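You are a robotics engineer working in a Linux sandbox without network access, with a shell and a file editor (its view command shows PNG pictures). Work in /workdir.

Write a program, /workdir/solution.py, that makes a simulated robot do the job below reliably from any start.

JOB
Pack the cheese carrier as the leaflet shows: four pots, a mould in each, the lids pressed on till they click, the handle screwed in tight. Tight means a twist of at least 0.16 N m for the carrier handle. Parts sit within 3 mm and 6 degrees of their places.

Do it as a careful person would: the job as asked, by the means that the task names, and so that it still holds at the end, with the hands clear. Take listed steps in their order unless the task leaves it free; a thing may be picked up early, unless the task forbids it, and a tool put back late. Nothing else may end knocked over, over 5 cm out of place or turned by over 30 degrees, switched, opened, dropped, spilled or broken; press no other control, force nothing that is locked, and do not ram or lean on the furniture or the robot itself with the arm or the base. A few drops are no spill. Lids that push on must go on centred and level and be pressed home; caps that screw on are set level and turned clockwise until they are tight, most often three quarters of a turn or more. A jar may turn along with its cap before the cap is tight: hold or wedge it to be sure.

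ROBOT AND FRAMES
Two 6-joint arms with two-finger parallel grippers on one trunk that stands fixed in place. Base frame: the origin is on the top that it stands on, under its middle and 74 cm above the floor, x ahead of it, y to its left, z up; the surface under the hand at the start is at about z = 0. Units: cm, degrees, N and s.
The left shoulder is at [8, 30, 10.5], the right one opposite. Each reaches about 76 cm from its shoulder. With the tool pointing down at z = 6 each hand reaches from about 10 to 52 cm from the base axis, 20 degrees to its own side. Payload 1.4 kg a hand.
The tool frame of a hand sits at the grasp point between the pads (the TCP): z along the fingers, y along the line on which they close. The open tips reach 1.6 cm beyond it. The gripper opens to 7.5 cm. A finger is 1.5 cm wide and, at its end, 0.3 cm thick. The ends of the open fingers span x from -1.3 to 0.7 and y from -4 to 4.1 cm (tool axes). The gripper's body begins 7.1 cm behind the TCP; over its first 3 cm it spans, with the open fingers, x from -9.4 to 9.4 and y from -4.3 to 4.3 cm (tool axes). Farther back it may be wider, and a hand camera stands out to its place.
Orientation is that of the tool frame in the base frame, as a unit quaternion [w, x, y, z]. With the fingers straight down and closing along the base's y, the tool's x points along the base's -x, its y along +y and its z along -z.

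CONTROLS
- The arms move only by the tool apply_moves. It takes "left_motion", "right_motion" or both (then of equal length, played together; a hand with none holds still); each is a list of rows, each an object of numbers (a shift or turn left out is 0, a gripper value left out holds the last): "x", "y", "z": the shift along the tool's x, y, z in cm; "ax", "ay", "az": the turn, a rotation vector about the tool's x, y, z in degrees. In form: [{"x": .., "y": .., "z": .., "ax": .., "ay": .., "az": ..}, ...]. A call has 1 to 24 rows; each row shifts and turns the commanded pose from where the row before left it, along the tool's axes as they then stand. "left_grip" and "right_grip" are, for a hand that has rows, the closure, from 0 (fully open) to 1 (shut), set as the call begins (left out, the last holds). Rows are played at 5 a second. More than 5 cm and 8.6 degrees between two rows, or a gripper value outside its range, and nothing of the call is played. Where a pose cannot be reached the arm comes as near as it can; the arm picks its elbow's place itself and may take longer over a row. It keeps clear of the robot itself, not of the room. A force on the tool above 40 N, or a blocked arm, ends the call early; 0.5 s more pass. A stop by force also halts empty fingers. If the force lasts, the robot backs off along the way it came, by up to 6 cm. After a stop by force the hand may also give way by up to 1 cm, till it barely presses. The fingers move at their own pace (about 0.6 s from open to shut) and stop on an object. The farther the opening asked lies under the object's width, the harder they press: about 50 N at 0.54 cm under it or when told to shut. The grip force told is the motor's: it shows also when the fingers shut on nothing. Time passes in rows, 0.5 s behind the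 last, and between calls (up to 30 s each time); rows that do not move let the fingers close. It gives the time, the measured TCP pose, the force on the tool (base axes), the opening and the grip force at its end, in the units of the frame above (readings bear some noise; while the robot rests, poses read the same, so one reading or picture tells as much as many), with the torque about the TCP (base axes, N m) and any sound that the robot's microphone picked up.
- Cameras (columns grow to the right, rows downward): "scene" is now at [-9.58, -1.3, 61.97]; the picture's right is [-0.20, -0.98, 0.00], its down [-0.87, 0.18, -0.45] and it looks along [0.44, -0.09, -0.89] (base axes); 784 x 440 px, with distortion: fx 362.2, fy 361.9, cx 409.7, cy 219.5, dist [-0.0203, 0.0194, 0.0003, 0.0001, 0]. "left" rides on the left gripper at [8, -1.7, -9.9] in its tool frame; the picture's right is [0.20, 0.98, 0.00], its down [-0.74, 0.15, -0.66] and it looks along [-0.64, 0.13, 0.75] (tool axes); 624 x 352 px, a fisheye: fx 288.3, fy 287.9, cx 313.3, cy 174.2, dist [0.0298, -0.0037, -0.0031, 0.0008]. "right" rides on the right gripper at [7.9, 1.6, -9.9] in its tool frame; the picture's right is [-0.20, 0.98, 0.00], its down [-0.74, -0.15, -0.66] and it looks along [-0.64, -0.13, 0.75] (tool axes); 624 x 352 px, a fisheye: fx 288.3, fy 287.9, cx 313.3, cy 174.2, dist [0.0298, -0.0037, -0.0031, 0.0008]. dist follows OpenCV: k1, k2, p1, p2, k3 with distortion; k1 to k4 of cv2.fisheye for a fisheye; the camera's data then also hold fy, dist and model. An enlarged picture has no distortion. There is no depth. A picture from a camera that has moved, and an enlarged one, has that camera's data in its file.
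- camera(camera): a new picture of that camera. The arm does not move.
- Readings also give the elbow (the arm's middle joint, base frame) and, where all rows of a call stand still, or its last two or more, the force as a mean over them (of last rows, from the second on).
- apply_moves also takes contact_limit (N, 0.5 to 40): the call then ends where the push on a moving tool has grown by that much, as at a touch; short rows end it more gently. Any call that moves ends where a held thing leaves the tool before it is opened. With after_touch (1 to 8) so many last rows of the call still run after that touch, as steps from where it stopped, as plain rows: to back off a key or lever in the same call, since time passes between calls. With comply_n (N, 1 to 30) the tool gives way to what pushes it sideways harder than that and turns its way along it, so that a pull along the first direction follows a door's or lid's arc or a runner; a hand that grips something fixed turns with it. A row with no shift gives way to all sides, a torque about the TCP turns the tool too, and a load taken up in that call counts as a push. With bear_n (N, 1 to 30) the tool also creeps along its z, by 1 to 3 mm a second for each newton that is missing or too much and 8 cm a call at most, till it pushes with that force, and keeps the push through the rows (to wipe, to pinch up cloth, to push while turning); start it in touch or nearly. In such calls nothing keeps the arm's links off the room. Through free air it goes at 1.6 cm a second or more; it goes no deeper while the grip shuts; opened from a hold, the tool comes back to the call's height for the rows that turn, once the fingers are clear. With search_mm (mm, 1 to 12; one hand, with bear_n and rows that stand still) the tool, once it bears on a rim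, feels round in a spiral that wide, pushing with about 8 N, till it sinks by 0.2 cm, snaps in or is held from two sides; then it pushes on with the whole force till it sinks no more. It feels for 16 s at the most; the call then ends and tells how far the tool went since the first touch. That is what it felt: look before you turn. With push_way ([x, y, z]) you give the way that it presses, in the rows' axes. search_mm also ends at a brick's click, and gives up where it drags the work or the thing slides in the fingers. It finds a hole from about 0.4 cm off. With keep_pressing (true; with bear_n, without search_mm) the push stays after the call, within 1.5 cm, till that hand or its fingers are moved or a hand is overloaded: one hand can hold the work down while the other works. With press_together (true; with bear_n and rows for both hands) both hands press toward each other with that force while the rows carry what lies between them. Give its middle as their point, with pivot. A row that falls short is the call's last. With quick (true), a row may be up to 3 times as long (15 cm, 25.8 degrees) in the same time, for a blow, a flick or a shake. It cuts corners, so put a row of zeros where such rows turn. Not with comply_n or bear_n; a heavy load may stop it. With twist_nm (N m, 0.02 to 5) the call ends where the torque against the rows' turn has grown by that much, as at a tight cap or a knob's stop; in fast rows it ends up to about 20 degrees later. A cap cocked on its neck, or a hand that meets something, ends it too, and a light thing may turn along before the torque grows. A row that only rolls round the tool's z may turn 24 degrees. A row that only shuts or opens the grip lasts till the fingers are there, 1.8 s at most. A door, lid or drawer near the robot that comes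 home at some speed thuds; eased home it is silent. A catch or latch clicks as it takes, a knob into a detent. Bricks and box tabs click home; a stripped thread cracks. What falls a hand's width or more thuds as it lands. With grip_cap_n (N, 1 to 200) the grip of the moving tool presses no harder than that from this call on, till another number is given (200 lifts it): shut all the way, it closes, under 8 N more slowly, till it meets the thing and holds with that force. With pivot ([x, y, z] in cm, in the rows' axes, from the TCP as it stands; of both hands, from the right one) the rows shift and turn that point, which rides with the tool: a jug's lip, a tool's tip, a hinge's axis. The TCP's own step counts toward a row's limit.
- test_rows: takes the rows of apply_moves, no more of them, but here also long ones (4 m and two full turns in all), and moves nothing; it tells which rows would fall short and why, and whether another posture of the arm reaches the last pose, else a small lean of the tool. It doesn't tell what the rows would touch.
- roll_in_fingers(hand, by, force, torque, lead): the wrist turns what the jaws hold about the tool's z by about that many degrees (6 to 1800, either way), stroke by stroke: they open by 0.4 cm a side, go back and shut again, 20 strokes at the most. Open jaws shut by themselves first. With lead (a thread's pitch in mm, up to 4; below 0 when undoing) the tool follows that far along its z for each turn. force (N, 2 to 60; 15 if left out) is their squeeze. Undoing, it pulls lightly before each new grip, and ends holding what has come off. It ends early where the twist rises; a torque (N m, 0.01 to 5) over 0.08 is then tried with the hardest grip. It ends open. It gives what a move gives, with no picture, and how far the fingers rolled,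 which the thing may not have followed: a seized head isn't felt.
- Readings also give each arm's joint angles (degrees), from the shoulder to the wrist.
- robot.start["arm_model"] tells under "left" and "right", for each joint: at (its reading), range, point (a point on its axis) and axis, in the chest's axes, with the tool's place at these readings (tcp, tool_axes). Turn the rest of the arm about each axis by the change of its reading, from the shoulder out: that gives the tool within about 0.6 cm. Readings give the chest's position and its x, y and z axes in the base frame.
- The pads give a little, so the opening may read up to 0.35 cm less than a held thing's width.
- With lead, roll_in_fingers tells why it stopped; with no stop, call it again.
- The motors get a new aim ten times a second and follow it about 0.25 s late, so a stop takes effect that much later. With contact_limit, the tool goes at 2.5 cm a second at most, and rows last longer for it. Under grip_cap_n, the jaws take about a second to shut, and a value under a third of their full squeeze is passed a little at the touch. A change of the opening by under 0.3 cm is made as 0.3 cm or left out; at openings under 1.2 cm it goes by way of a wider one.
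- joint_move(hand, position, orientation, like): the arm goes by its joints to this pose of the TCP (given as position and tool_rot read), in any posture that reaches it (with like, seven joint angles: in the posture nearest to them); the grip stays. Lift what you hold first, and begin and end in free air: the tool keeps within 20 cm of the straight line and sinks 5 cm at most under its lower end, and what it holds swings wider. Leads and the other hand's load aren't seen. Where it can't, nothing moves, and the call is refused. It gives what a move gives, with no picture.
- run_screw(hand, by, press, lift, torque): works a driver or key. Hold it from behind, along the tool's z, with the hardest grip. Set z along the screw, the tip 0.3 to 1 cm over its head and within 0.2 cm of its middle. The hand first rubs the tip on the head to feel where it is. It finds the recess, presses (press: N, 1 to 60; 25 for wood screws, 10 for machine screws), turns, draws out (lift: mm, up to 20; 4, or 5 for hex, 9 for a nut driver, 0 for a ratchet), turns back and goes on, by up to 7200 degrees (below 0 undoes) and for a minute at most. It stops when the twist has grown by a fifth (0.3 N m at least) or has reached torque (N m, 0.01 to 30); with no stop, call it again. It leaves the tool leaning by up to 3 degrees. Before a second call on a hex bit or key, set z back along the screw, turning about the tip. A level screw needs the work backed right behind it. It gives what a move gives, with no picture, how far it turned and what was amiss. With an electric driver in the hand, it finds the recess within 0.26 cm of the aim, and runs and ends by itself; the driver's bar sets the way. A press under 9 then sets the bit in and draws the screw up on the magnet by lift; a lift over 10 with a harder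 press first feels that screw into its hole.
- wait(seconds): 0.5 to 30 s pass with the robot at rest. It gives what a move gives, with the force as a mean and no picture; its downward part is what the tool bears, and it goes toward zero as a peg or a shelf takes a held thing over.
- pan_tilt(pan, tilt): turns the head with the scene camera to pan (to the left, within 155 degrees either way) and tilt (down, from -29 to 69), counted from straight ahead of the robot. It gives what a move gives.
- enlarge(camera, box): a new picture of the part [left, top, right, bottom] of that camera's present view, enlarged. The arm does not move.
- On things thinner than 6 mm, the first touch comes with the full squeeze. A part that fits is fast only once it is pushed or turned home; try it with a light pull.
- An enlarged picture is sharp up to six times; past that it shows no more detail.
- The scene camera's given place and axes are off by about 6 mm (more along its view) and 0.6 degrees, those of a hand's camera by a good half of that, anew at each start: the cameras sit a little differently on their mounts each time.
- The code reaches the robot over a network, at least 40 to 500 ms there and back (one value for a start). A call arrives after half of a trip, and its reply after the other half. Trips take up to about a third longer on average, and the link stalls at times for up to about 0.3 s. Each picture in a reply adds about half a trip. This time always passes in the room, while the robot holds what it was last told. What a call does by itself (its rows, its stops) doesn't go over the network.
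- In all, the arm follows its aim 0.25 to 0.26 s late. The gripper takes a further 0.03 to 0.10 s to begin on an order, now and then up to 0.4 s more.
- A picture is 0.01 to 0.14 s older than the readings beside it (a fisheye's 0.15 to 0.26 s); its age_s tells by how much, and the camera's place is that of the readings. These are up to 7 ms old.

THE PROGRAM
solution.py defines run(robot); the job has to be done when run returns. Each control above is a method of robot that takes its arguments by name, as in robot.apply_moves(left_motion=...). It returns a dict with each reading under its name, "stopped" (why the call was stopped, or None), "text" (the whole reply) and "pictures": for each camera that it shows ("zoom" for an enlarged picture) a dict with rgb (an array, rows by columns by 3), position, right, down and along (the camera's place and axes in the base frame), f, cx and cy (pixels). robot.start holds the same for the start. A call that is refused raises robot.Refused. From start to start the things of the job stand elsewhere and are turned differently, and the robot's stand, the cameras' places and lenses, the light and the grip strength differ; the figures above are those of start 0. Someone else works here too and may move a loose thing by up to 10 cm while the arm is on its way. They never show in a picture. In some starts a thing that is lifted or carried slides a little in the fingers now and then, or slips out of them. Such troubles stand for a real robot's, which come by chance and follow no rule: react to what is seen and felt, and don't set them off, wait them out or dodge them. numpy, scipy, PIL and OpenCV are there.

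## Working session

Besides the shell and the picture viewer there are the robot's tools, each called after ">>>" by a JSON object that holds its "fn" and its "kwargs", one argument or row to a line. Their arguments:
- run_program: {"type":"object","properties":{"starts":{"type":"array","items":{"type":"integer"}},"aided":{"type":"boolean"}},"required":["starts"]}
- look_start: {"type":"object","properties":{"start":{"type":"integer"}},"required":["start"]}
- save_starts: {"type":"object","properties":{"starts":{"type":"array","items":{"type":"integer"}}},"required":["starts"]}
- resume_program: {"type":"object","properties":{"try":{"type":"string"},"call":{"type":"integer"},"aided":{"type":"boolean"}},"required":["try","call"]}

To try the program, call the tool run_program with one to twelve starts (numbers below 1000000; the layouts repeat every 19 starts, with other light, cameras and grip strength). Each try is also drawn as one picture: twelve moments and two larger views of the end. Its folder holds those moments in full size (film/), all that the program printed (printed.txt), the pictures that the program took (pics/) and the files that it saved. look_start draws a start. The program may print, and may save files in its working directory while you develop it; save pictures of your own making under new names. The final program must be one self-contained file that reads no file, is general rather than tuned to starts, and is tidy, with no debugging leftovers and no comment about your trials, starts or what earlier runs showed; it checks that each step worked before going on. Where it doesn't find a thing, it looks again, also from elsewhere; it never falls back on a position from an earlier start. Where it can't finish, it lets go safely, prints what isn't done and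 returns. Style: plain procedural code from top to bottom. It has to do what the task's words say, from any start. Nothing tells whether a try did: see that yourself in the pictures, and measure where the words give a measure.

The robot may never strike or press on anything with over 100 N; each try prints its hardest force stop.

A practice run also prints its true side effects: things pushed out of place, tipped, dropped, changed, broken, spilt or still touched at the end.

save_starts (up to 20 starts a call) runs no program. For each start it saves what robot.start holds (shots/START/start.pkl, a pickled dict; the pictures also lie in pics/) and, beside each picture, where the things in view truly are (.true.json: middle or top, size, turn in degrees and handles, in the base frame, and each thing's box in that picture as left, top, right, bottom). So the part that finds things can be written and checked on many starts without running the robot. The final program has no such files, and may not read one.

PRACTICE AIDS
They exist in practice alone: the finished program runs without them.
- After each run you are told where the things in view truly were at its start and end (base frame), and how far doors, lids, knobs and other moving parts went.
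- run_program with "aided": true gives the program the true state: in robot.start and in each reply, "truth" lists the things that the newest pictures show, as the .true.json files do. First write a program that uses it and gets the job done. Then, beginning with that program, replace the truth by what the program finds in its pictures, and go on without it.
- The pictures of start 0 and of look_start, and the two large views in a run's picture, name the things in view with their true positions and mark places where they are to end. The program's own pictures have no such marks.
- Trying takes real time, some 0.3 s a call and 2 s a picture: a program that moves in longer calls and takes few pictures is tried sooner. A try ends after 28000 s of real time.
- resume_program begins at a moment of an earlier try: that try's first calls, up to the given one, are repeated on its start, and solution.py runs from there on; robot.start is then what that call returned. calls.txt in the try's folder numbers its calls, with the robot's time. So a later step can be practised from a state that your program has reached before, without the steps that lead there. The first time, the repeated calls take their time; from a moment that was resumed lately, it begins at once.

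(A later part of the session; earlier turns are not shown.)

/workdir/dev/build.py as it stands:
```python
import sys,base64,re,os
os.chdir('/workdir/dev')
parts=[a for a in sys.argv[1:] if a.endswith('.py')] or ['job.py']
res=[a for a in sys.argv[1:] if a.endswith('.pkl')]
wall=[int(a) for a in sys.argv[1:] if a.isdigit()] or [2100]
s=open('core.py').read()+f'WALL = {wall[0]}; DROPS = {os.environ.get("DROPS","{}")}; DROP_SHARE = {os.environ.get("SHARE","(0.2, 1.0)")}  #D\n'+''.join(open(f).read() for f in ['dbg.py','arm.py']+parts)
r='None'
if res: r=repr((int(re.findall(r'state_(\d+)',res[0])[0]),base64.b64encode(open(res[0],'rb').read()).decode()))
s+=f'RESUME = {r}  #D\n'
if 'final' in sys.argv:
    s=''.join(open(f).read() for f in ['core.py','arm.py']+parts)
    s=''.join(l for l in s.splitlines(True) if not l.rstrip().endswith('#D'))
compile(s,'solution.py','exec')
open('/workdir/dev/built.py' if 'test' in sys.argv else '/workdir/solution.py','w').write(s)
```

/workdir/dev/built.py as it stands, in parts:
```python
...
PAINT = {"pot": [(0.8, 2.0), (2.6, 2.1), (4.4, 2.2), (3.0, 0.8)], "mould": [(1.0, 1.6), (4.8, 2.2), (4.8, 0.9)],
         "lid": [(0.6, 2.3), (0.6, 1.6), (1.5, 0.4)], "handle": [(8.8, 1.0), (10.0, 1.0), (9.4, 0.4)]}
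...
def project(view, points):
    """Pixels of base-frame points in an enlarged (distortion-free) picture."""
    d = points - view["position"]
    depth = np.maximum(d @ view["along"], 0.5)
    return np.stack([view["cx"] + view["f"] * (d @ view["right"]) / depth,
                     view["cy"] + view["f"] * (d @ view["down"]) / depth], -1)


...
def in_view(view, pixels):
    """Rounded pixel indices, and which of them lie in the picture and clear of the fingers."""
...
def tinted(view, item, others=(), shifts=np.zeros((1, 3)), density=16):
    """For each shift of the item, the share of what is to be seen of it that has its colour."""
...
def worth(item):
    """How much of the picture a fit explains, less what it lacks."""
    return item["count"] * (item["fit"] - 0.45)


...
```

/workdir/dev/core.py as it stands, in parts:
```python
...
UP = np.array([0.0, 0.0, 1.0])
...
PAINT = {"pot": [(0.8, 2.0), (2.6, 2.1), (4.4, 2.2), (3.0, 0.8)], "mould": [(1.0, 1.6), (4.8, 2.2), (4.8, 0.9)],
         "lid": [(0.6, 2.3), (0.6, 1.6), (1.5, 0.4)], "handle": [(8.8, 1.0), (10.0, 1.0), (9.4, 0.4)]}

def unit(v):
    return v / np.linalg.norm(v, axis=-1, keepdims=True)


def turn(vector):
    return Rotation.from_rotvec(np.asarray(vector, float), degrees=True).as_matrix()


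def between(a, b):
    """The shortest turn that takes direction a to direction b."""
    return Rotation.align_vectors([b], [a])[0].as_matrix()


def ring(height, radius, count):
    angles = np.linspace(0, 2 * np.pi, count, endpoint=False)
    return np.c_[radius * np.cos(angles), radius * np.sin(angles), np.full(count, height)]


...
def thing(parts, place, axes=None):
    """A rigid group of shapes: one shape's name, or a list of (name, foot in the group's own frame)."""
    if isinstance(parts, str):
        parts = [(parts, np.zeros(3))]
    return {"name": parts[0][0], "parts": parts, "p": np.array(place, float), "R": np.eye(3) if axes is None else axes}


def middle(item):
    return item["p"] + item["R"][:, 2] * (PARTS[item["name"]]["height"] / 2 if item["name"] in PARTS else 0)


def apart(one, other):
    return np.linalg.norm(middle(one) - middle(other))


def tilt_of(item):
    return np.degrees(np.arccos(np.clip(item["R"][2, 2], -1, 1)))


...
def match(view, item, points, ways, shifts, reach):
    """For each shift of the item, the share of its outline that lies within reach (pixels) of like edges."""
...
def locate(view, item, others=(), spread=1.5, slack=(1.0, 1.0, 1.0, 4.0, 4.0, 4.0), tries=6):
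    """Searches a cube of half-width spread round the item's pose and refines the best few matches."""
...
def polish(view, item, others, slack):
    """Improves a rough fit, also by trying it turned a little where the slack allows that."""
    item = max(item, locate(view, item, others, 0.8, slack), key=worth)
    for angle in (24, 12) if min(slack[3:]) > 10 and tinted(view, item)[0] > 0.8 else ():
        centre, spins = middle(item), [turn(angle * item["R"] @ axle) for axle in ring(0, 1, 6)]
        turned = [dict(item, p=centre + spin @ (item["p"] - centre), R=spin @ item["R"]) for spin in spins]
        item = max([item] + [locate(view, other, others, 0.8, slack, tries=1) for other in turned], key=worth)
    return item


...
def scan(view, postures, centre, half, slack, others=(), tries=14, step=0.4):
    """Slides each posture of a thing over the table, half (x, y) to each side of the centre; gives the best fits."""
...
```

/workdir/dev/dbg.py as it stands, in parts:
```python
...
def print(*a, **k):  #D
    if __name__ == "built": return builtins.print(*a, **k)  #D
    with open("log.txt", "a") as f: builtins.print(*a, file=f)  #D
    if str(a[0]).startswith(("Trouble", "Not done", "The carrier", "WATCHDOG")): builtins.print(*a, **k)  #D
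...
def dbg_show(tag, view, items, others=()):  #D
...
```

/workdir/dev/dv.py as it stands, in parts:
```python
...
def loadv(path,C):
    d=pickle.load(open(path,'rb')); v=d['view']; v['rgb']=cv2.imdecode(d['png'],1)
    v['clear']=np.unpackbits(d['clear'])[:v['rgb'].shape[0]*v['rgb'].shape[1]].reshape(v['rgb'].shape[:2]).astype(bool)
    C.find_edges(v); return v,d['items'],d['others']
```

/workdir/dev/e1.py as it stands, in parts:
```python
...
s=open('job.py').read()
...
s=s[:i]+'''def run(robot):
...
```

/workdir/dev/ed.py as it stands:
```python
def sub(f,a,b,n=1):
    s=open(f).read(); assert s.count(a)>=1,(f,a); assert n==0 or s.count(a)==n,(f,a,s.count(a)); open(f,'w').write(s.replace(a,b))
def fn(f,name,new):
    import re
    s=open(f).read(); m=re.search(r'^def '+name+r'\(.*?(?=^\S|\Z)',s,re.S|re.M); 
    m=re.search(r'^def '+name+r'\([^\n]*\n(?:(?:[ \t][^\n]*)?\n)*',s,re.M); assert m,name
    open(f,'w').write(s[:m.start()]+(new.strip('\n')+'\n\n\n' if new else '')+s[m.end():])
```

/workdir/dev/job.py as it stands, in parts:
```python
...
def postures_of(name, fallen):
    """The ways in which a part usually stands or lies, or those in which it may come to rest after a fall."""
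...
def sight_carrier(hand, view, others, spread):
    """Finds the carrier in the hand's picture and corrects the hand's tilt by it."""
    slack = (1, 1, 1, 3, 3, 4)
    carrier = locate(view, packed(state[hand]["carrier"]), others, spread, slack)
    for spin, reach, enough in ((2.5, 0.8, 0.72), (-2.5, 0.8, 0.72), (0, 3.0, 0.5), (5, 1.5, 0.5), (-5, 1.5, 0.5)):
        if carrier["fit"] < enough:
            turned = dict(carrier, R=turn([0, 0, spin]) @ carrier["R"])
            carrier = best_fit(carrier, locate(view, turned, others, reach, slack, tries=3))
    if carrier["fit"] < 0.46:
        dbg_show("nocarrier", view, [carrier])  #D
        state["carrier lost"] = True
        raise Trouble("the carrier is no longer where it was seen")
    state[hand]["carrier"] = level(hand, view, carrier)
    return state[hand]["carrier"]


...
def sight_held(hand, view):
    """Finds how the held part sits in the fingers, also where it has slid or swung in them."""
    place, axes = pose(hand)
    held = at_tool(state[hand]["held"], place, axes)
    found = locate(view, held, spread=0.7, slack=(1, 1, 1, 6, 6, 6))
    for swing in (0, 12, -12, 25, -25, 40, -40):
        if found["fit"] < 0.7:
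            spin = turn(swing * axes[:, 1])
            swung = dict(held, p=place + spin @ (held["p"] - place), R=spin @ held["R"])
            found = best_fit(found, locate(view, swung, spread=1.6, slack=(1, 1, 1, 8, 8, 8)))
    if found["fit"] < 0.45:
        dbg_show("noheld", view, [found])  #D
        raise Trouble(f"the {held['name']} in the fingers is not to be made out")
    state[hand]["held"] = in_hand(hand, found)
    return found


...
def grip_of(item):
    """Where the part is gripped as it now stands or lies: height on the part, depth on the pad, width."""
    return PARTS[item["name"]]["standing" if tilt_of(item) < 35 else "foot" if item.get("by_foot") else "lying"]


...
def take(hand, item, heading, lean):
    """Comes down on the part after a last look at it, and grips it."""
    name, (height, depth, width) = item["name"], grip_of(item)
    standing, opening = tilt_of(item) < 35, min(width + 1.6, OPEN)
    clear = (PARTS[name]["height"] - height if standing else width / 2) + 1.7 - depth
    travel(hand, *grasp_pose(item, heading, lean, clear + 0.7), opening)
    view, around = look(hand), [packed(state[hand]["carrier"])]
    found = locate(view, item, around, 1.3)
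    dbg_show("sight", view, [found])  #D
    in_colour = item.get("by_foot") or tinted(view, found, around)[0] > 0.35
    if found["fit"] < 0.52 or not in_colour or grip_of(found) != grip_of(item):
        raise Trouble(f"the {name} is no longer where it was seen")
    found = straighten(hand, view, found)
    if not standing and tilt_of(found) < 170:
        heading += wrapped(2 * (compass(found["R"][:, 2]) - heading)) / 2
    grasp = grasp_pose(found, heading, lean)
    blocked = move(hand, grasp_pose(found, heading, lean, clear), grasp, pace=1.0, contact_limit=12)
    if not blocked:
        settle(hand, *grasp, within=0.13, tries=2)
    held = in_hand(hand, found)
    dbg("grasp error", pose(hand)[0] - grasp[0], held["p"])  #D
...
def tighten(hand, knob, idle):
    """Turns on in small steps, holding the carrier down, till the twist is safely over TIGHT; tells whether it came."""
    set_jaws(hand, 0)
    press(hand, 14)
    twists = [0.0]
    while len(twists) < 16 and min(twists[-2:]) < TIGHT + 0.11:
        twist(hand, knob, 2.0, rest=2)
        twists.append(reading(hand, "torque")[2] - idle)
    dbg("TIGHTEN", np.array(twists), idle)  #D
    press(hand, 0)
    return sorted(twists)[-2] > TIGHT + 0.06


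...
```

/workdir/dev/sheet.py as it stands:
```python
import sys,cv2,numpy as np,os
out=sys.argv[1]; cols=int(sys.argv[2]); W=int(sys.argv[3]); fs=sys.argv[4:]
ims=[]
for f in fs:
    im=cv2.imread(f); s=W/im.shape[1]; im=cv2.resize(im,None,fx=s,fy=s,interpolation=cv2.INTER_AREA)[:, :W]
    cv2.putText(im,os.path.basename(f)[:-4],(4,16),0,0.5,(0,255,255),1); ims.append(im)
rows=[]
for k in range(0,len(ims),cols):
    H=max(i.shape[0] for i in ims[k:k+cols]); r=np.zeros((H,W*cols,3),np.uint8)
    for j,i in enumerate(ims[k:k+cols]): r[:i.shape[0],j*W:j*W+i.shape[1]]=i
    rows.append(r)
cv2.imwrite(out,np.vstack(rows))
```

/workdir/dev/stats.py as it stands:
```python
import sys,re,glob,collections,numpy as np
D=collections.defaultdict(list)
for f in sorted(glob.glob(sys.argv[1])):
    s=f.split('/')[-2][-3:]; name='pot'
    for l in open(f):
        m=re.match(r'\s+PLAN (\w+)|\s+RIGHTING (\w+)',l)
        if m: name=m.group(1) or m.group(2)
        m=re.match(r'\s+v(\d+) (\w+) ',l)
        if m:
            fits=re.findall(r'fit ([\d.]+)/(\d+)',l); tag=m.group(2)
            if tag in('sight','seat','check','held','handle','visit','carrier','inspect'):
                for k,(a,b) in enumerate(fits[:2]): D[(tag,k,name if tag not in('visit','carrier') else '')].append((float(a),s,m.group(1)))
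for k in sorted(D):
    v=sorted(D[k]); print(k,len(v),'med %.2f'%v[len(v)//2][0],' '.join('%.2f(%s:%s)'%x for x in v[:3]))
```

View /tmp/s.png

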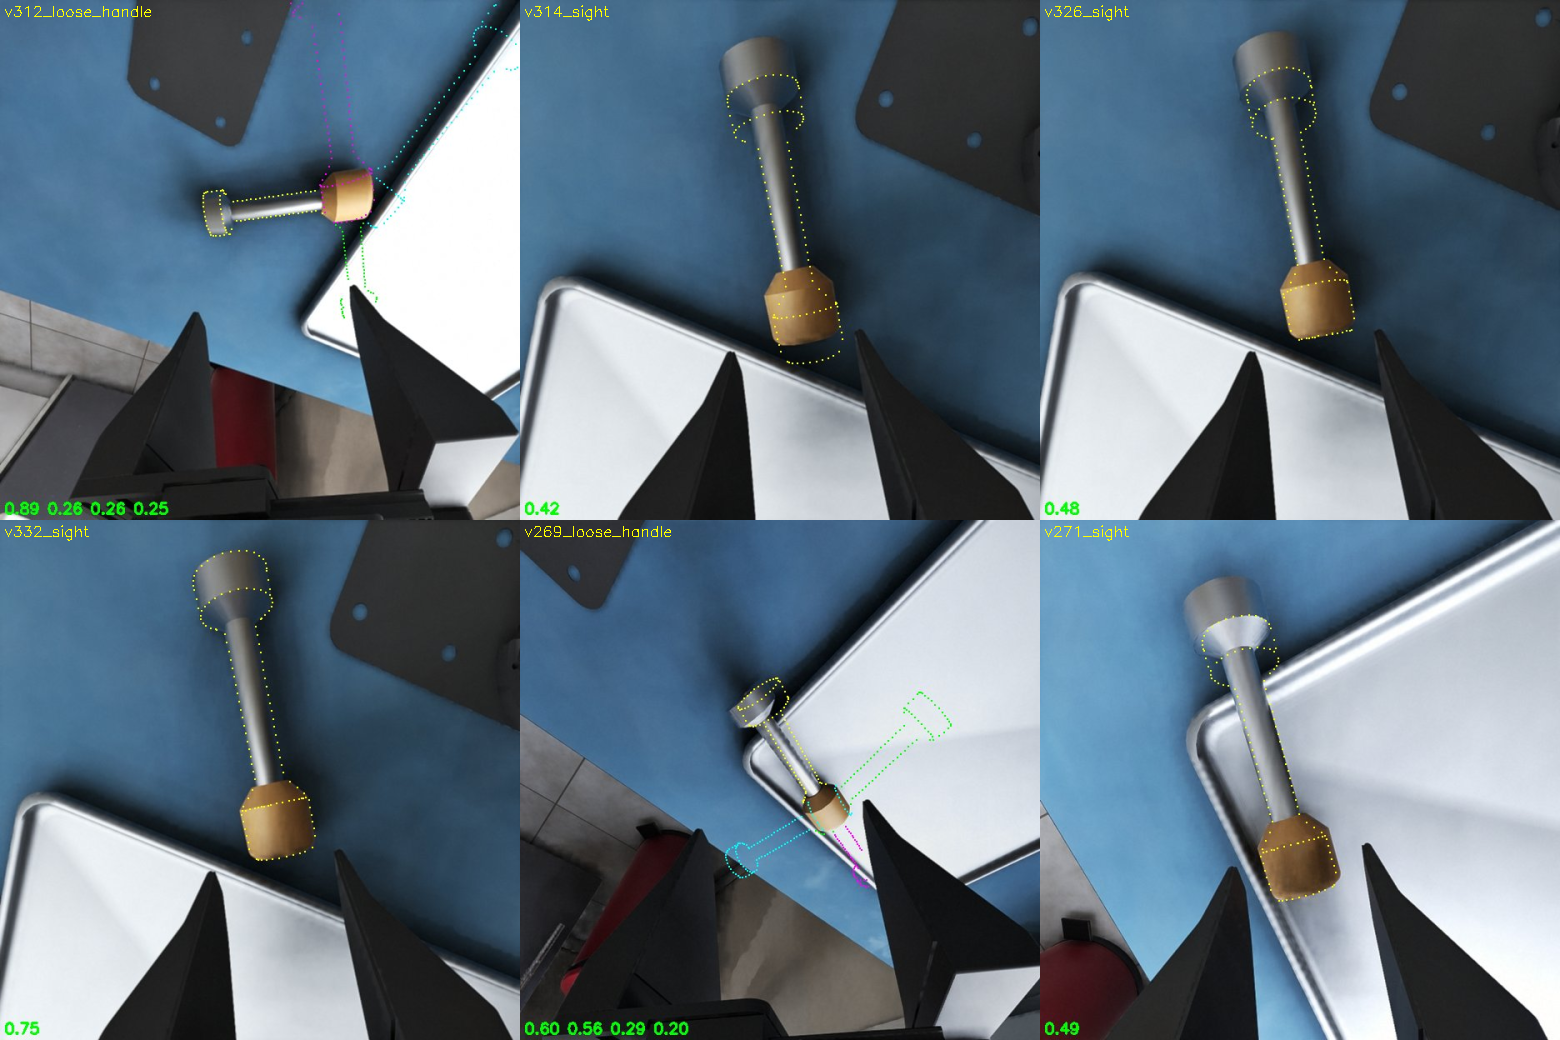

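```bash
cd /workdir/dev; python - <<'E'
from ed import *
sub('core.py','''def apart(one, other):''','''def spun(item, vector, about):
    """The item turned about a point."""
    return dict(item, p=about + turn(vector) @ (item["p"] - about), R=turn(vector) @ item["R"])


def apart(one, other):''')
sub('core.py','''        centre, spins = middle(item), [turn(angle * item["R"] @ axle) for axle in ring(0, 1, 6)]
        turned = [dict(item, p=centre + spin @ (item["p"] - centre), R=spin @ item["R"]) for spin in spins]
''','''        turned = [spun(item, angle * item["R"] @ axle, middle(item)) for axle in ring(0, 1, 6)]
''')
sub('job.py','''            spin = turn(swing * axes[:, 1])
            swung = dict(held, p=place + spin @ (held["p"] - place), R=spin @ held["R"])
''','''            swung = spun(held, swing * axes[:, 1], place)
''')
sub('job.py','''            turned = dict(carrier, R=turn([0, 0, spin]) @ carrier["R"])
''','''            turned = spun(carrier, spin * UP, carrier["p"])
''')
sub('job.py','''    found = locate(view, item, around, 1.3)
    dbg_show("sight", view, [found])  #D
''','''    found = locate(view, item, around, 1.3)
    for spin in (0,) if standing else (0, 7, -7):
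        if found["fit"] < 0.7:
            found = max(found, locate(view, spun(item, spin * UP, middle(item)), around, 2.6), key=worth)
    dbg_show("sight", view, [found])  #D
''')
sub('job.py','''len(twists) < 16 and''','''len(twists) < 26 and''')
E
python build.py test; cat > t25.py <<'E'
import built as S, numpy as np, pickle, signal, glob, re, sys
from dv import *
signal.alarm(0)
for f in sorted(glob.glob('../runs/02[01]_start*/log.txt')):
    d=f.rsplit('/',1)[0]; prior=None
    for l in open(f):
        m=re.match(r'\s+(RIGHTING (\w+) \w+) \[(.*?)\] \[(.*?)\]',l)
        if m: ax=S.unit(np.array(m.group(4).split(),float)); prior=S.thing(m.group(2),np.array(m.group(3).split(),float),S.between(S.UP,ax))
        if 'PLAN' in l: prior=None
        m=re.match(r'\s+v(\d+) sight .* fit ([\d.]+)',l)
        if m and prior and float(m.group(2))<0.72:
            v,items,_=loadv(f'{d}/v{int(m.group(1)):03d}_sight.pkl',S); item=prior
            found=S.locate(v,item,[],1.3); a=found
            for spin in (0,7,-7):
                if found['fit']<0.7: found=max(found,S.locate(v,S.spun(item,spin*S.UP,S.middle(item)),[],2.6),key=S.worth)
            print(d[-3:],m.group(1),prior['name'],m.group(2),'%.2f'%a['fit'],'-> %.2f'%found['fit'],S.middle(found)-S.middle(item),S.middle(found)-S.middle(a),found['R'][:,2])
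E
python t25.py
```

```text
BEGAN 12:47:29
306 284 handle 0.64 0.68 -> 0.68 [ 0.21  0.15 -0.  ] [ 0. -0. -0.] [0.14 0.99 0.01]
308 300 handle 0.60 0.59 -> 0.59 [ 0.17 -0.15 -0.05] [0. 0. 0.] [ 0.39  0.92 -0.01]
312 271 handle 0.49 0.44 -> 0.80 [-0.36 -0.32  0.49] [0.64 0.33 1.36] [ 1.   -0.06  0.  ]
315 271 handle 0.62 0.63 -> 0.63 [ 0.06 -0.07 -0.06] [0. 0. 0.] [0.15 0.99 0.01]
316 314 handle 0.42 0.46 -> 0.71 [-1.74 -0.74  0.01] [-0.24 -0.11  1.21] [0.85 0.52 0.02]
316 320 handle 0.43 0.72 -> 0.72 [-1.53 -0.83  0.02] [0. 0. 0.] [0.85 0.53 0.02]
316 326 handle 0.48 0.42 -> 0.73 [-1.6  -0.82  0.  ] [-0.73 -0.43  0.59] [0.85 0.52 0.01]
317 295 handle 0.68 0.70 -> 0.70 [0.18 0.04 0.18] [0. 0. 0.] [ 1.   -0.    0.07]
318 123 mould 0.57 0.58 -> 0.89 [-0.28 -0.76  0.97] [ 0.7  -0.87  1.11] [ 0.57 -0.8   0.17]
346 312 handle 0.61 0.65 -> 0.65 [ 0.1  -0.11 -0.1 ] [0.01 0.   0.01] [0.41 0.91 0.02]
```

```bash
cd /workdir/runs; python ../dev/sheet.py /tmp/s.png 3 520 020_start308/v300_sight.jpg 021_start315/v271_sight.jpg 020_start306/v284_sight.jpg 021_start346/v312_sight.jpg 020_start309/v273_sight.jpg 021_start318/v123_sight.jpg; cd ../dev; python stats.py '../runs/021_start*/log.txt'
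```

```text
('carrier', 0, '') 12 med 0.95 0.90(342:2) 0.91(346:2) 0.93(317:2)
('check', 0, 'handle') 12 med 0.85 0.82(312:440) 0.82(346:459) 0.84(313:396)
('check', 0, 'lid') 48 med 0.89 0.78(330:217) 0.79(330:267) 0.80(316:259)
('check', 0, 'mould') 48 med 0.95 0.82(342:122) 0.83(330:134) 0.84(313:124)
('check', 0, 'pot') 48 med 0.97 0.91(346:26) 0.92(313:45) 0.93(330:28)
('check', 1, 'handle') 12 med 0.71 0.64(318:498) 0.64(346:459) 0.66(314:451)
('check', 1, 'lid') 48 med 0.77 0.64(312:199) 0.66(315:176) 0.66(317:221)
('check', 1, 'mould') 48 med 0.78 0.70(346:194) 0.72(314:109) 0.73(315:155)
('check', 1, 'pot') 48 med 0.85 0.75(314:46) 0.76(340:28) 0.77(313:26)
('handle', 0, 'handle') 162 med 0.83 0.76(316:406) 0.77(316:373) 0.77(330:310)
('handle', 1, 'handle') 162 med 0.67 0.56(346:363) 0.56(346:397) 0.56(346:422)
('held', 0, 'handle') 15 med 0.90 0.61(315:287) 0.78(346:318) 0.87(313:264)
('held', 0, 'mould') 4 med 0.87 0.70(318:129) 0.80(318:111) 0.87(318:148)
('held', 0, 'pot') 1 med 0.95 0.95(317:84)
('inspect', 0, 'mould') 4 med 0.74 0.71(318:141) 0.72(318:103) 0.74(318:121)
('inspect', 0, 'pot') 2 med 0.94 0.57(330:93) 0.94(317:77)
('seat', 0, 'handle') 25 med 0.85 0.77(330:295) 0.79(313:283) 0.80(312:327)
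('seat', 0, 'lid') 98 med 0.86 0.74(316:196) 0.77(317:229) 0.77(330:203)
('seat', 0, 'mould') 96 med 0.90 0.82(313:152) 0.82(314:100) 0.83(340:162)
('seat', 0, 'pot') 97 med 0.96 0.82(346:83) 0.84(346:16) 0.84(346:19)
('seat', 1, 'handle') 25 med 0.68 0.58(346:356) 0.59(342:291) 0.61(318:372)
('seat', 1, 'lid') 98 med 0.74 0.57(340:182) 0.60(340:185) 0.62(346:205)
('seat', 1, 'mould') 96 med 0.76 0.65(342:131) 0.67(342:133) 0.68(346:184)
('seat', 1, 'pot') 97 med 0.83 0.69(340:20) 0.71(340:17) 0.74(313:16)
('sight', 0, 'handle') 37 med 0.75 0.42(316:314) 0.43(316:320) 0.48(316:326)
('sight', 0, 'lid') 48 med 0.92 0.75(314:243) 0.83(312:247) 0.86(313:213)
('sight', 0, 'mould') 54 med 0.92 0.57(318:123) 0.87(318:143) 0.87(340:136)
('sight', 0, 'pot') 50 med 0.95 0.81(317:79) 0.88(346:11) 0.90(312:11)
('visit', 0, '') 24 med 0.86 0.79(314:88) 0.80(346:95) 0.81(313:83)
```

View /tmp/s.png

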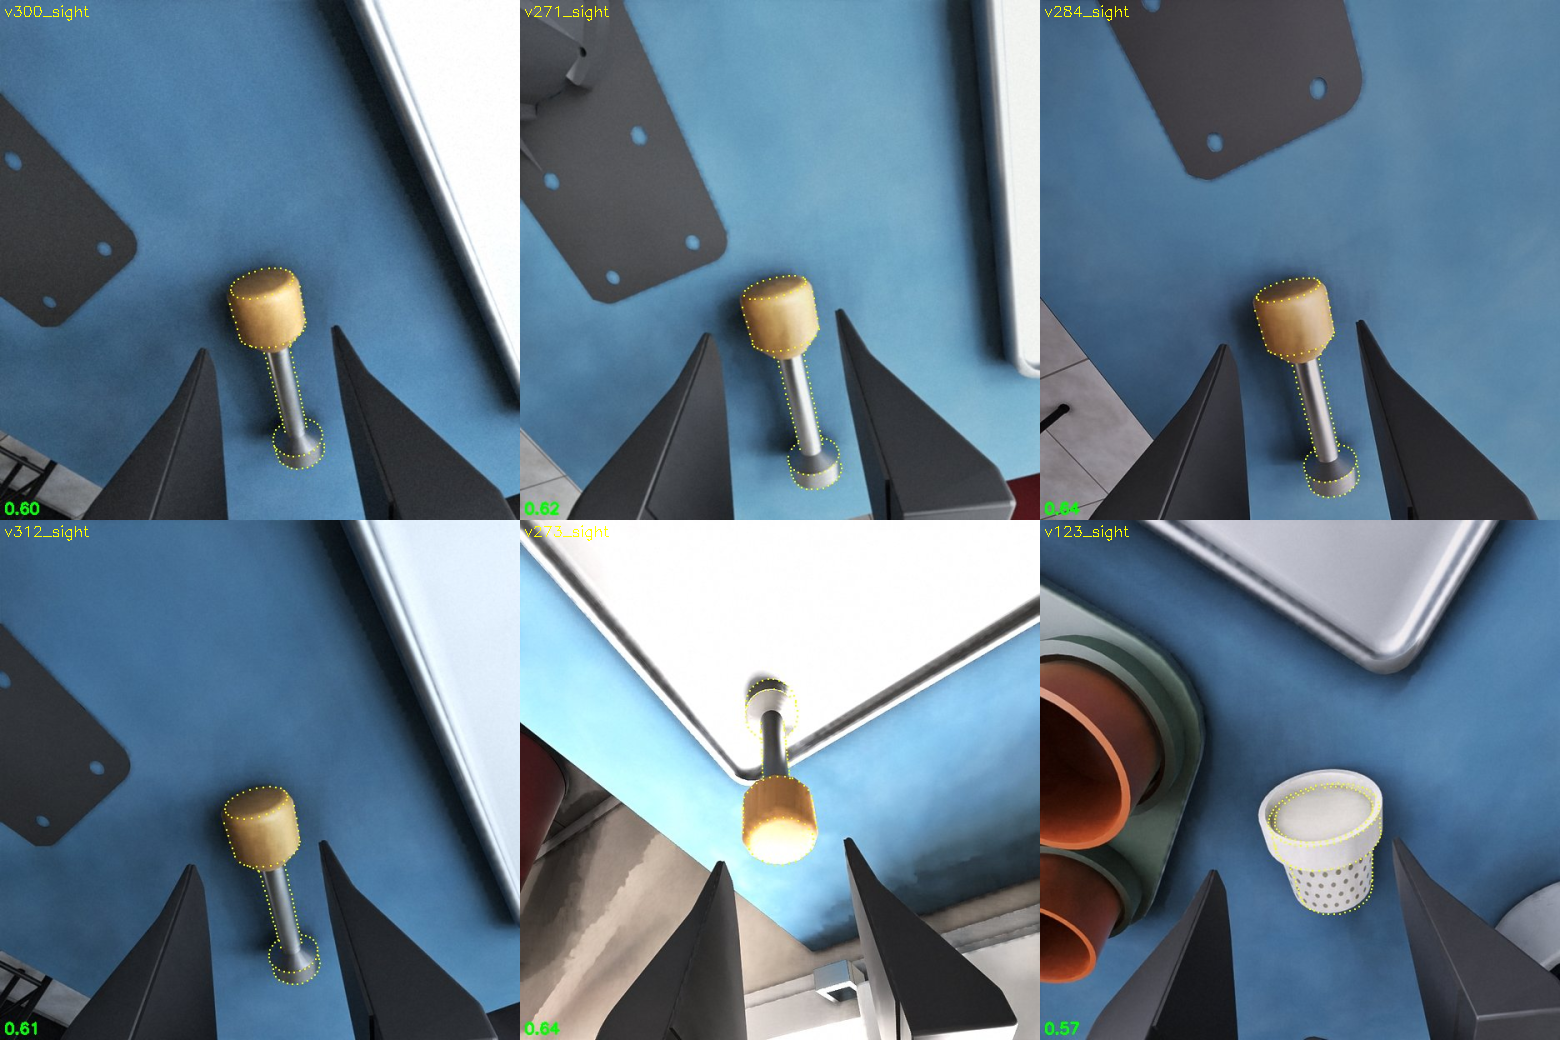

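```bash
cd /workdir/dev; cat > t26.py <<'E'
import built as S, numpy as np, pickle, signal, glob, re, sys, collections
from dv import *
from multiprocessing import Pool
signal.alarm(0)
def one(f):
    v,items,_=loadv(f,S); out=[]
    tag=f.rsplit('/',1)[1][5:-4]
    for it in items[:1]:
        if it['fit']>0.58 and S.worth(it)>15: out.append(((tag,it['name'],'hand' if v['position'][2]<45 else 'head'),round(float(S.tinted(v,it)[0]),2),round(it['fit'],2),f[-30:].split('start')[-1][:8] if 0 else f.split('start')[1][:8]))
    return out
fs=glob.glob('../runs/02[01]_start*/v*_sight.pkl')+[f for f in glob.glob('../runs/02[01]_start*/v*_loose_*.pkl') if '311' not in f.split('/')[2]]
D=collections.defaultdict(list)
with Pool(8) as p:
    for o in p.map(one,fs):
        for k,*r in o: D[k].append(tuple(r))
for k in sorted(D):
    v=sorted(D[k]); w=sorted(D[k],key=lambda r:r[1]); print(k,len(v),'tint med',v[len(v)//2][0],v[:3],'| fit med',w[len(w)//2][1],[x[1:] for x in w[:3]])
E
nproc; python t26.py
```

```text
2
BEGAN 12:48:02
('loose_handle', 'handle', 'hand') 72 tint med 1.0 [(0.46, 0.73, '309/v271'), (0.48, 0.81, '300/v278'), (0.56, 0.76, '342/v281')] | fit med 0.79 [(0.6, '312/v269'), (0.62, '314/v271'), (0.65, '306/v282')]
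('loose_handle', 'handle', 'head') 19 tint med 1.0 [(0.85, 0.8, '342/v259'), (0.88, 0.67, '307/v086'), (0.9, 0.79, '302/v091')] | fit med 0.76 [(0.67, '300/v089'), (0.67, '307/v086'), (0.68, '305/v092')]
('loose_lid', 'lid', 'hand') 93 tint med 1.0 [(0.96, 0.83, '309/v232'), (1.0, 0.78, '342/v229'), (1.0, 0.8, '301/v241')] | fit med 0.89 [(0.78, '342/v229'), (0.8, '301/v241'), (0.8, '330/v244')]
('loose_lid', 'lid', 'head') 32 tint med 1.0 [(1.0, 0.8, '306/v156'), (1.0, 0.8, '306/v159'), (1.0, 0.81, '308/v181')] | fit med 0.86 [(0.8, '306/v159'), (0.8, '306/v156'), (0.81, '308/v181')]
('loose_mould', 'mould', 'hand') 102 tint med 1.0 [(1.0, 0.65, '302/v135'), (1.0, 0.65, '342/v124'), (1.0, 0.68, '309/v106')] | fit med 0.88 [(0.65, '302/v135'), (0.65, '342/v124'), (0.68, '309/v106')]
('loose_mould', 'mould', 'head') 25 tint med 1.0 [(0.82, 0.62, '308/v159'), (0.98, 0.9, '304/v086'), (1.0, 0.83, '346/v098')] | fit med 0.9 [(0.62, '308/v159'), (0.83, '346/v098'), (0.86, '330/v091')]
('loose_pot', 'pot', 'hand') 95 tint med 1.0 [(0.77, 0.92, '303/v009'), (0.83, 0.96, '308/v009'), (0.88, 0.92, '346/v009')] | fit med 0.94 [(0.83, '303/v030'), (0.84, '346/v028'), (0.88, '303/v081')]
('loose_pot', 'pot', 'head') 23 tint med 0.81 [(0.73, 0.92, '305/v007'), (0.73, 0.94, '316/v007'), (0.73, 0.95, '301/v007')] | fit med 0.92 [(0.88, '303/v007'), (0.9, '317/v007'), (0.91, '302/v007')]
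('sight', 'handle', 'hand') 58 tint med 1.0 [(0.56, 0.64, '309/v273'), (0.56, 0.7, '300/v280'), (0.71, 0.71, '313/v278')] | fit med 0.78 [(0.6, '308/v300'), (0.61, '346/v312'), (0.62, '315/v271')]
('sight', 'lid', 'hand') 97 tint med 1.0 [(0.67, 0.86, '309/v234'), (0.83, 0.74, '301/v243'), (0.96, 0.75, '314/v243')] | fit med 0.92 [(0.74, '301/v243'), (0.75, '314/v243'), (0.82, '310/v172')]
('sight', 'mould', 'hand') 101 tint med 1.0 [(1.0, 0.76, '309/v145'), (1.0, 0.81, '309/v108'), (1.0, 0.82, '308/v121')] | fit med 0.92 [(0.76, '309/v145'), (0.81, '309/v108'), (0.82, '308/v121')]
('sight', 'pot', 'hand') 99 tint med 0.97 [(0.78, 0.94, '310/v011'), (0.8, 0.94, '340/v032'), (0.8, 0.96, '342/v011')] | fit med 0.95 [(0.81, '317/v079'), (0.88, '308/v011'), (0.88, '346/v011')]
```

```bash
cd /workdir/dev; cat > t27.py <<'E'
import built as S, numpy as np, signal, cv2
from dv import *
signal.alarm(0)
ims=[]
for f in ['020_start309/v271_loose_handle','020_start300/v278_loose_handle','021_start342/v281_loose_handle','020_start309/v273_sight','020_start300/v280_sight','020_start309/v234_sight']:
    v,items,_=loadv('../runs/'+f+'.pkl',S); it=items[0]; n=it['name']
    K=np.vstack([S.ring(*c,16) for c in S.PAINT[n]])@it['R'].T+it['p']; u,w,seen=S.in_view(v,S.project(v,K))
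    bad=seen&~v['tints'][n][w,u]; print(f,seen.sum(),bad.sum(),S.tinted(v,it),v['rgb'][w,u][bad][::4].tolist())
    im=v['rgb'].copy(); c=[int(u.mean()),int(w.mean())]; a=im[max(c[1]-110,0):c[1]+110,max(c[0]-110,0):c[0]+110]
    m=a.copy(); m[v['tints'][n][max(c[1]-110,0):c[1]+110,max(c[0]-110,0):c[0]+110]]=(255,0,255)
    ims.append(np.vstack([cv2.resize(a,(250,250)),cv2.resize(m,(250,250))]))
cv2.imwrite('/tmp/s.png',np.hstack(ims)[:,:,::-1])
E
python t27.py
```

```text
BEGAN 12:48:47
020_start309/v271_loose_handle 48 26 [0.46] [[255, 254, 244], [255, 254, 252], [254, 254, 239], [255, 255, 255], [254, 255, 246], [255, 254, 216], [255, 255, 252]]
020_start300/v278_loose_handle 48 25 [0.48] [[230, 224, 216], [229, 225, 215], [221, 214, 203], [234, 230, 220], [227, 220, 211], [214, 201, 180], [229, 223, 214]]
021_start342/v281_loose_handle 48 21 [0.56] [[254, 255, 233], [254, 255, 243], [255, 255, 241], [255, 255, 250], [255, 254, 226], [255, 254, 238]]
020_start309/v273_sight 48 21 [0.56] [[255, 250, 195], [255, 255, 255], [255, 255, 221], [254, 255, 254], [255, 250, 191], [255, 254, 204]]
020_start300/v280_sight 48 21 [0.56] [[204, 196, 183], [221, 216, 212], [199, 190, 182], [220, 215, 212], [197, 186, 171], [208, 196, 182]]
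020_start309/v234_sight 48 16 [0.67] [[255, 255, 255], [223, 240, 255], [212, 227, 254], [210, 226, 251]]
```

View /tmp/s.png

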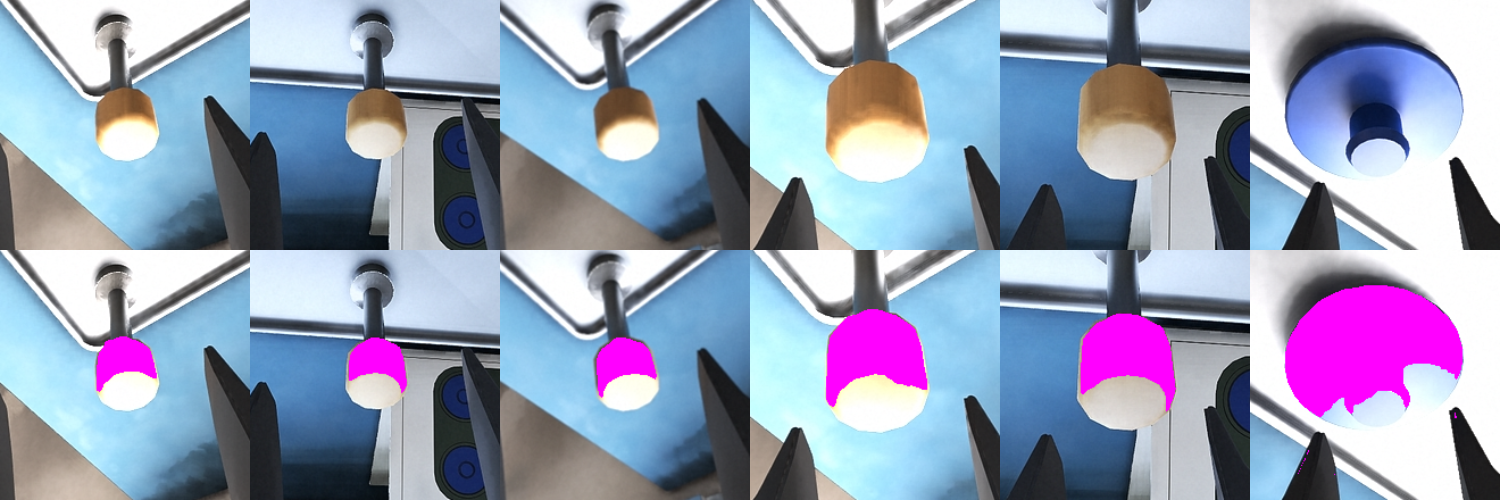

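```bash
cd /workdir/dev; python - <<'E'
from ed import *
sub('core.py','"handle": [(8.8, 1.0), (10.0, 1.0), (9.4, 0.4)]','"handle": [(8.4, 1.0), (8.9, 1.05), (9.5, 1.1)]')
sub('job.py','''    if found["fit"] < 0.52 or not in_colour or grip_of(found) != grip_of(item):''',
'''    least_fit = 0.44 if apart(found, item) < 0.7 else 0.52
    if found["fit"] < least_fit or not in_colour or grip_of(found) != grip_of(item):''')
E
python build.py test; python t26.py | grep handle; cat > t28.py <<'E'
import built as S, numpy as np, pickle, signal, glob, re, sys
from dv import *
from multiprocessing import Pool
signal.alarm(0)
def one(f):
    v,items,_=loadv(f,S)
    if not items or items[0]['fit']<0.58: return None
    it=items[0]; near=v['position'][2]<45; c=S.middle(it)*[1,1,0]+[1.3,-2.1,0]
    seen=S.scan(v,S.postures_of('handle',False),c,(10,10),(1,1,1,4,4,8) if near else (1,1,.3,2,2,8),[],14)
    return f.split('start')[1][:8],near,round(S.tilt_of(it)),round(it['fit'],2),seen and (round(seen[0]['fit'],2),round(float(S.apart(seen[0],it)),1))
with Pool(2) as p: R=[r for r in p.map(one,sorted(f for f in glob.glob('../runs/02[01]_start*/v*_loose_handle.pkl') if 'start311' not in f)) if r]
print(len(R)); 
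for r in R:
    if not r[4] or r[4][0]<r[3]-0.06 or r[4][1]>0.8: print(r)
E
time python t28.py
```

```text
('loose_handle', 'handle', 'hand') 72 tint med 0.98 [(0.65, 0.62, '314/v271'), (0.67, 0.73, '309/v271'), (0.69, 0.8, '312/v320')] | fit med 0.79 [(0.6, '312/v269'), (0.62, '314/v271'), (0.65, '306/v282')]
('loose_handle', 'handle', 'head') 19 tint med 0.96 [(0.71, 0.79, '302/v091'), (0.81, 0.8, '342/v259'), (0.83, 0.7, '313/v086')] | fit med 0.76 [(0.67, '300/v089'), (0.67, '307/v086'), (0.68, '305/v092')]
('sight', 'handle', 'hand') 58 tint med 1.0 [(0.73, 0.7, '300/v280'), (0.75, 0.64, '309/v273'), (0.79, 0.66, '312/v322')] | fit med 0.78 [(0.6, '308/v300'), (0.61, '346/v312'), (0.62, '315/v271')]
BEGAN 12:49:45
91
('300/v089', np.False_, 87, 0.67, (0.54, 0.4))
('310/v094', np.False_, 91, 0.69, (0.69, 0.9))
('314/v271', np.True_, 91, 0.62, (0.39, 2.6))
('315/v279', np.True_, 101, 0.81, (0.76, 1.6))
real	0m14.919s
user	0m27.512s
sys	0m0.946s
```

```bash
cd /workdir/dev; sed 's/^signal.alarm(0)/signal.alarm(0); S.PAINT["handle"]=eval(sys.argv[1])/' t28.py > t29.py; for p in "[(8.8,1.0),(10.0,1.0),(9.4,0.4)]" "[(8.6,1.0),(9.0,0.9),(9.6,1.0)]" "[(8.5,0.9),(8.9,1.0),(9.7,1.0)]"; do echo $p; python t29.py "$p" | tail -n +3 | sed 's/np.//g'; done; sed 's/^signal.alarm(0)/signal.alarm(0); S.PAINT["handle"]=eval(sys.argv[1])/' t26.py > t30.py;  python t30.py "[(8.6,1.0),(9.0,0.9),(9.6,1.0)]" | grep handle | cut -c1-140
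```

```text
[(8.8,1.0),(10.0,1.0),(9.4,0.4)]
('300/v089', False_, 87, 0.67, (0.54, 0.4))
('310/v094', False_, 91, 0.69, (0.69, 0.9))
('315/v279', True_, 101, 0.81, (0.76, 1.6))
[(8.6,1.0),(9.0,0.9),(9.6,1.0)]
('300/v089', False_, 87, 0.67, (0.54, 0.4))
('310/v094', False_, 91, 0.69, (0.69, 0.9))
('314/v271', True_, 91, 0.62, (0.34, 4.4))
('315/v279', True_, 101, 0.81, (0.76, 1.6))
[(8.5,0.9),(8.9,1.0),(9.7,1.0)]
('300/v089', False_, 87, 0.67, (0.54, 0.4))
('310/v094', False_, 91, 0.69, (0.69, 0.9))
('314/v271', True_, 91, 0.62, (0.4, 7.2))
('315/v279', True_, 101, 0.81, (0.76, 1.6))
('loose_handle', 'handle', 'hand') 72 tint med 1.0 [(0.6, 0.73, '309/v271'), (0.62, 0.81, '300/v278'), (0.67, 0.8, '312/v320')] | fit med 0.
('loose_handle', 'handle', 'head') 19 tint med 1.0 [(0.73, 0.79, '302/v091'), (0.85, 0.67, '307/v086'), (0.85, 0.7, '313/v086')] | fit med 0
('sight', 'handle', 'hand') 58 tint med 1.0 [(0.67, 0.7, '300/v280'), (0.73, 0.64, '309/v273'), (0.81, 0.66, '312/v322')] | fit med 0.78 [(0
```

```bash
cd /workdir/runs; python ../dev/sheet.py /tmp/s.png 3 520 021_start314/v27[0-5]_*.jpg 021_start315/v279_loose_handle.jpg 021_start315/v287_held.jpg; grep -A8 "v271 loose" 021_start314/log.txt | cut -c1-220
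```

```text
    v271 loose_handle [ 43.92 -19.98   1.47] [-0.24  0.97 -0.02] fit 0.62/91; [44.48 -0.76  2.55] [-0.21 -0.98 -0.03] fit 0.44/81; [ 50.7  -11.38   1.59] [-1.    0.    0.02] fit 0.29/71; [32.71 -6.76  2.26] [ 0.93 -0.36 
#272 t=367.8 w=1195  right_motion=7 right_grip=0.0 -> [40.61, -15.92, 10.9] F [0.5, -0.2, 0.8] T [-0.04, 0.02, -0.03] w 7.5 0.1  
    v273 loose_handle [ 41.99 -20.66   2.46] [-0.    1.   -0.01] fit 0.81/116; [46.02 -6.23  1.97] [ 1.    0.01 -0.02] fit 0.31/65; [ 51.23 -11.27   2.08] [-1.   -0.02  0.05] fit 0.34/134; [42.12 -2.29  2.17] [ 0.18 -0.9
    RIGHTING handle right [ 41.99 -20.66   2.46] [-0.    1.   -0.01] 90.12 10 [ 33.27 -25.     2.57] [-0.36  0.93  0.  ] -248.7 [-0.06  0.17 -0.98]
#274 t=372.5 w=1210  right_motion=13 right_grip=0.4 -> [42.07, -11.53, 6.16] F [-0.4, 0.3, -0.3] T [0.01, -0.01, 0.0] w 4.5 0.1  
    v275 sight [ 42.23 -20.74   2.48] [-0.    1.   -0.01] fit 0.92/94
#276 t=374.7 w=1218  right_motion=4 contact_limit=12 -> [42.08, -11.43, 3.05] F [-0.4, 0.0, 2.3] T [-0.04, 0.0, 0.0] w 4.5 0.0  
#277 t=375.5 w=1220  right_motion=1 -> [42.16, -11.52, 3.07] F [0.0, 0.2, 2.1] T [-0.04, -0.05, 0.01] w 4.5 0.0  
#278 t=376.3 w=1221  right_motion=1 -> [42.16, -11.53, 3.06] F [-1.5, 0.4, 2.8] T [-0.04, -0.05, -0.02] w 4.5 0.0  
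```

View /tmp/s.png

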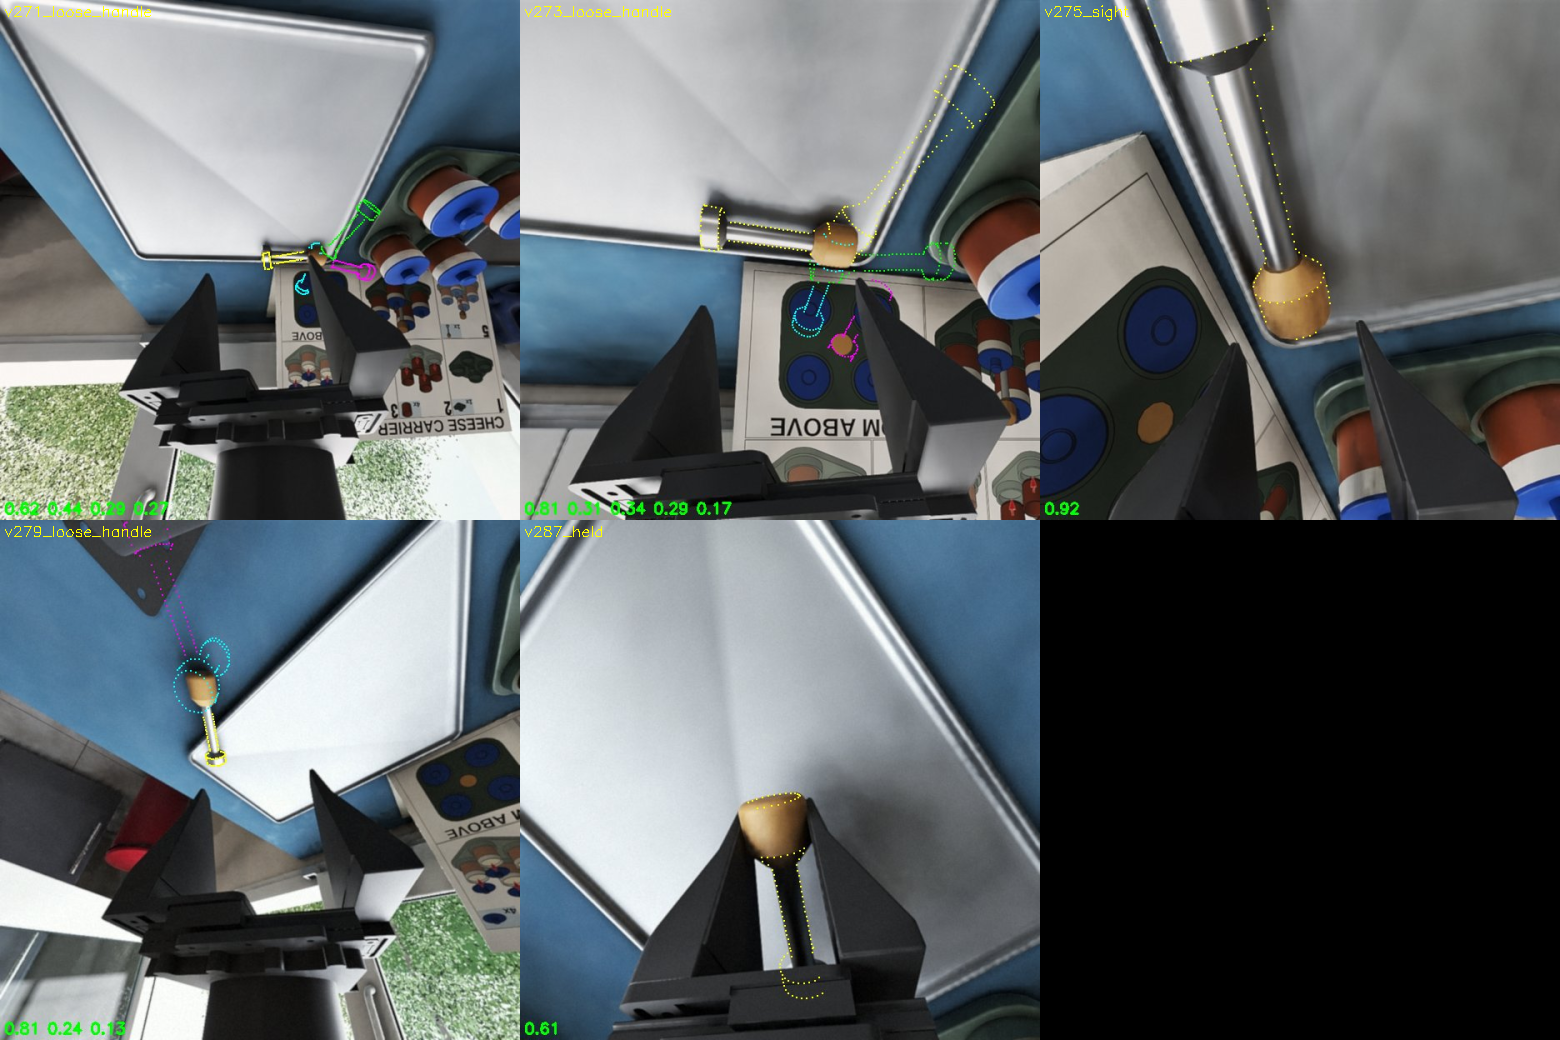

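```bash
cd /workdir/dev; python build.py final test; python lint.py built.py; python build.py 4200
```

```text
unused globals {'run'}
long lines []
```

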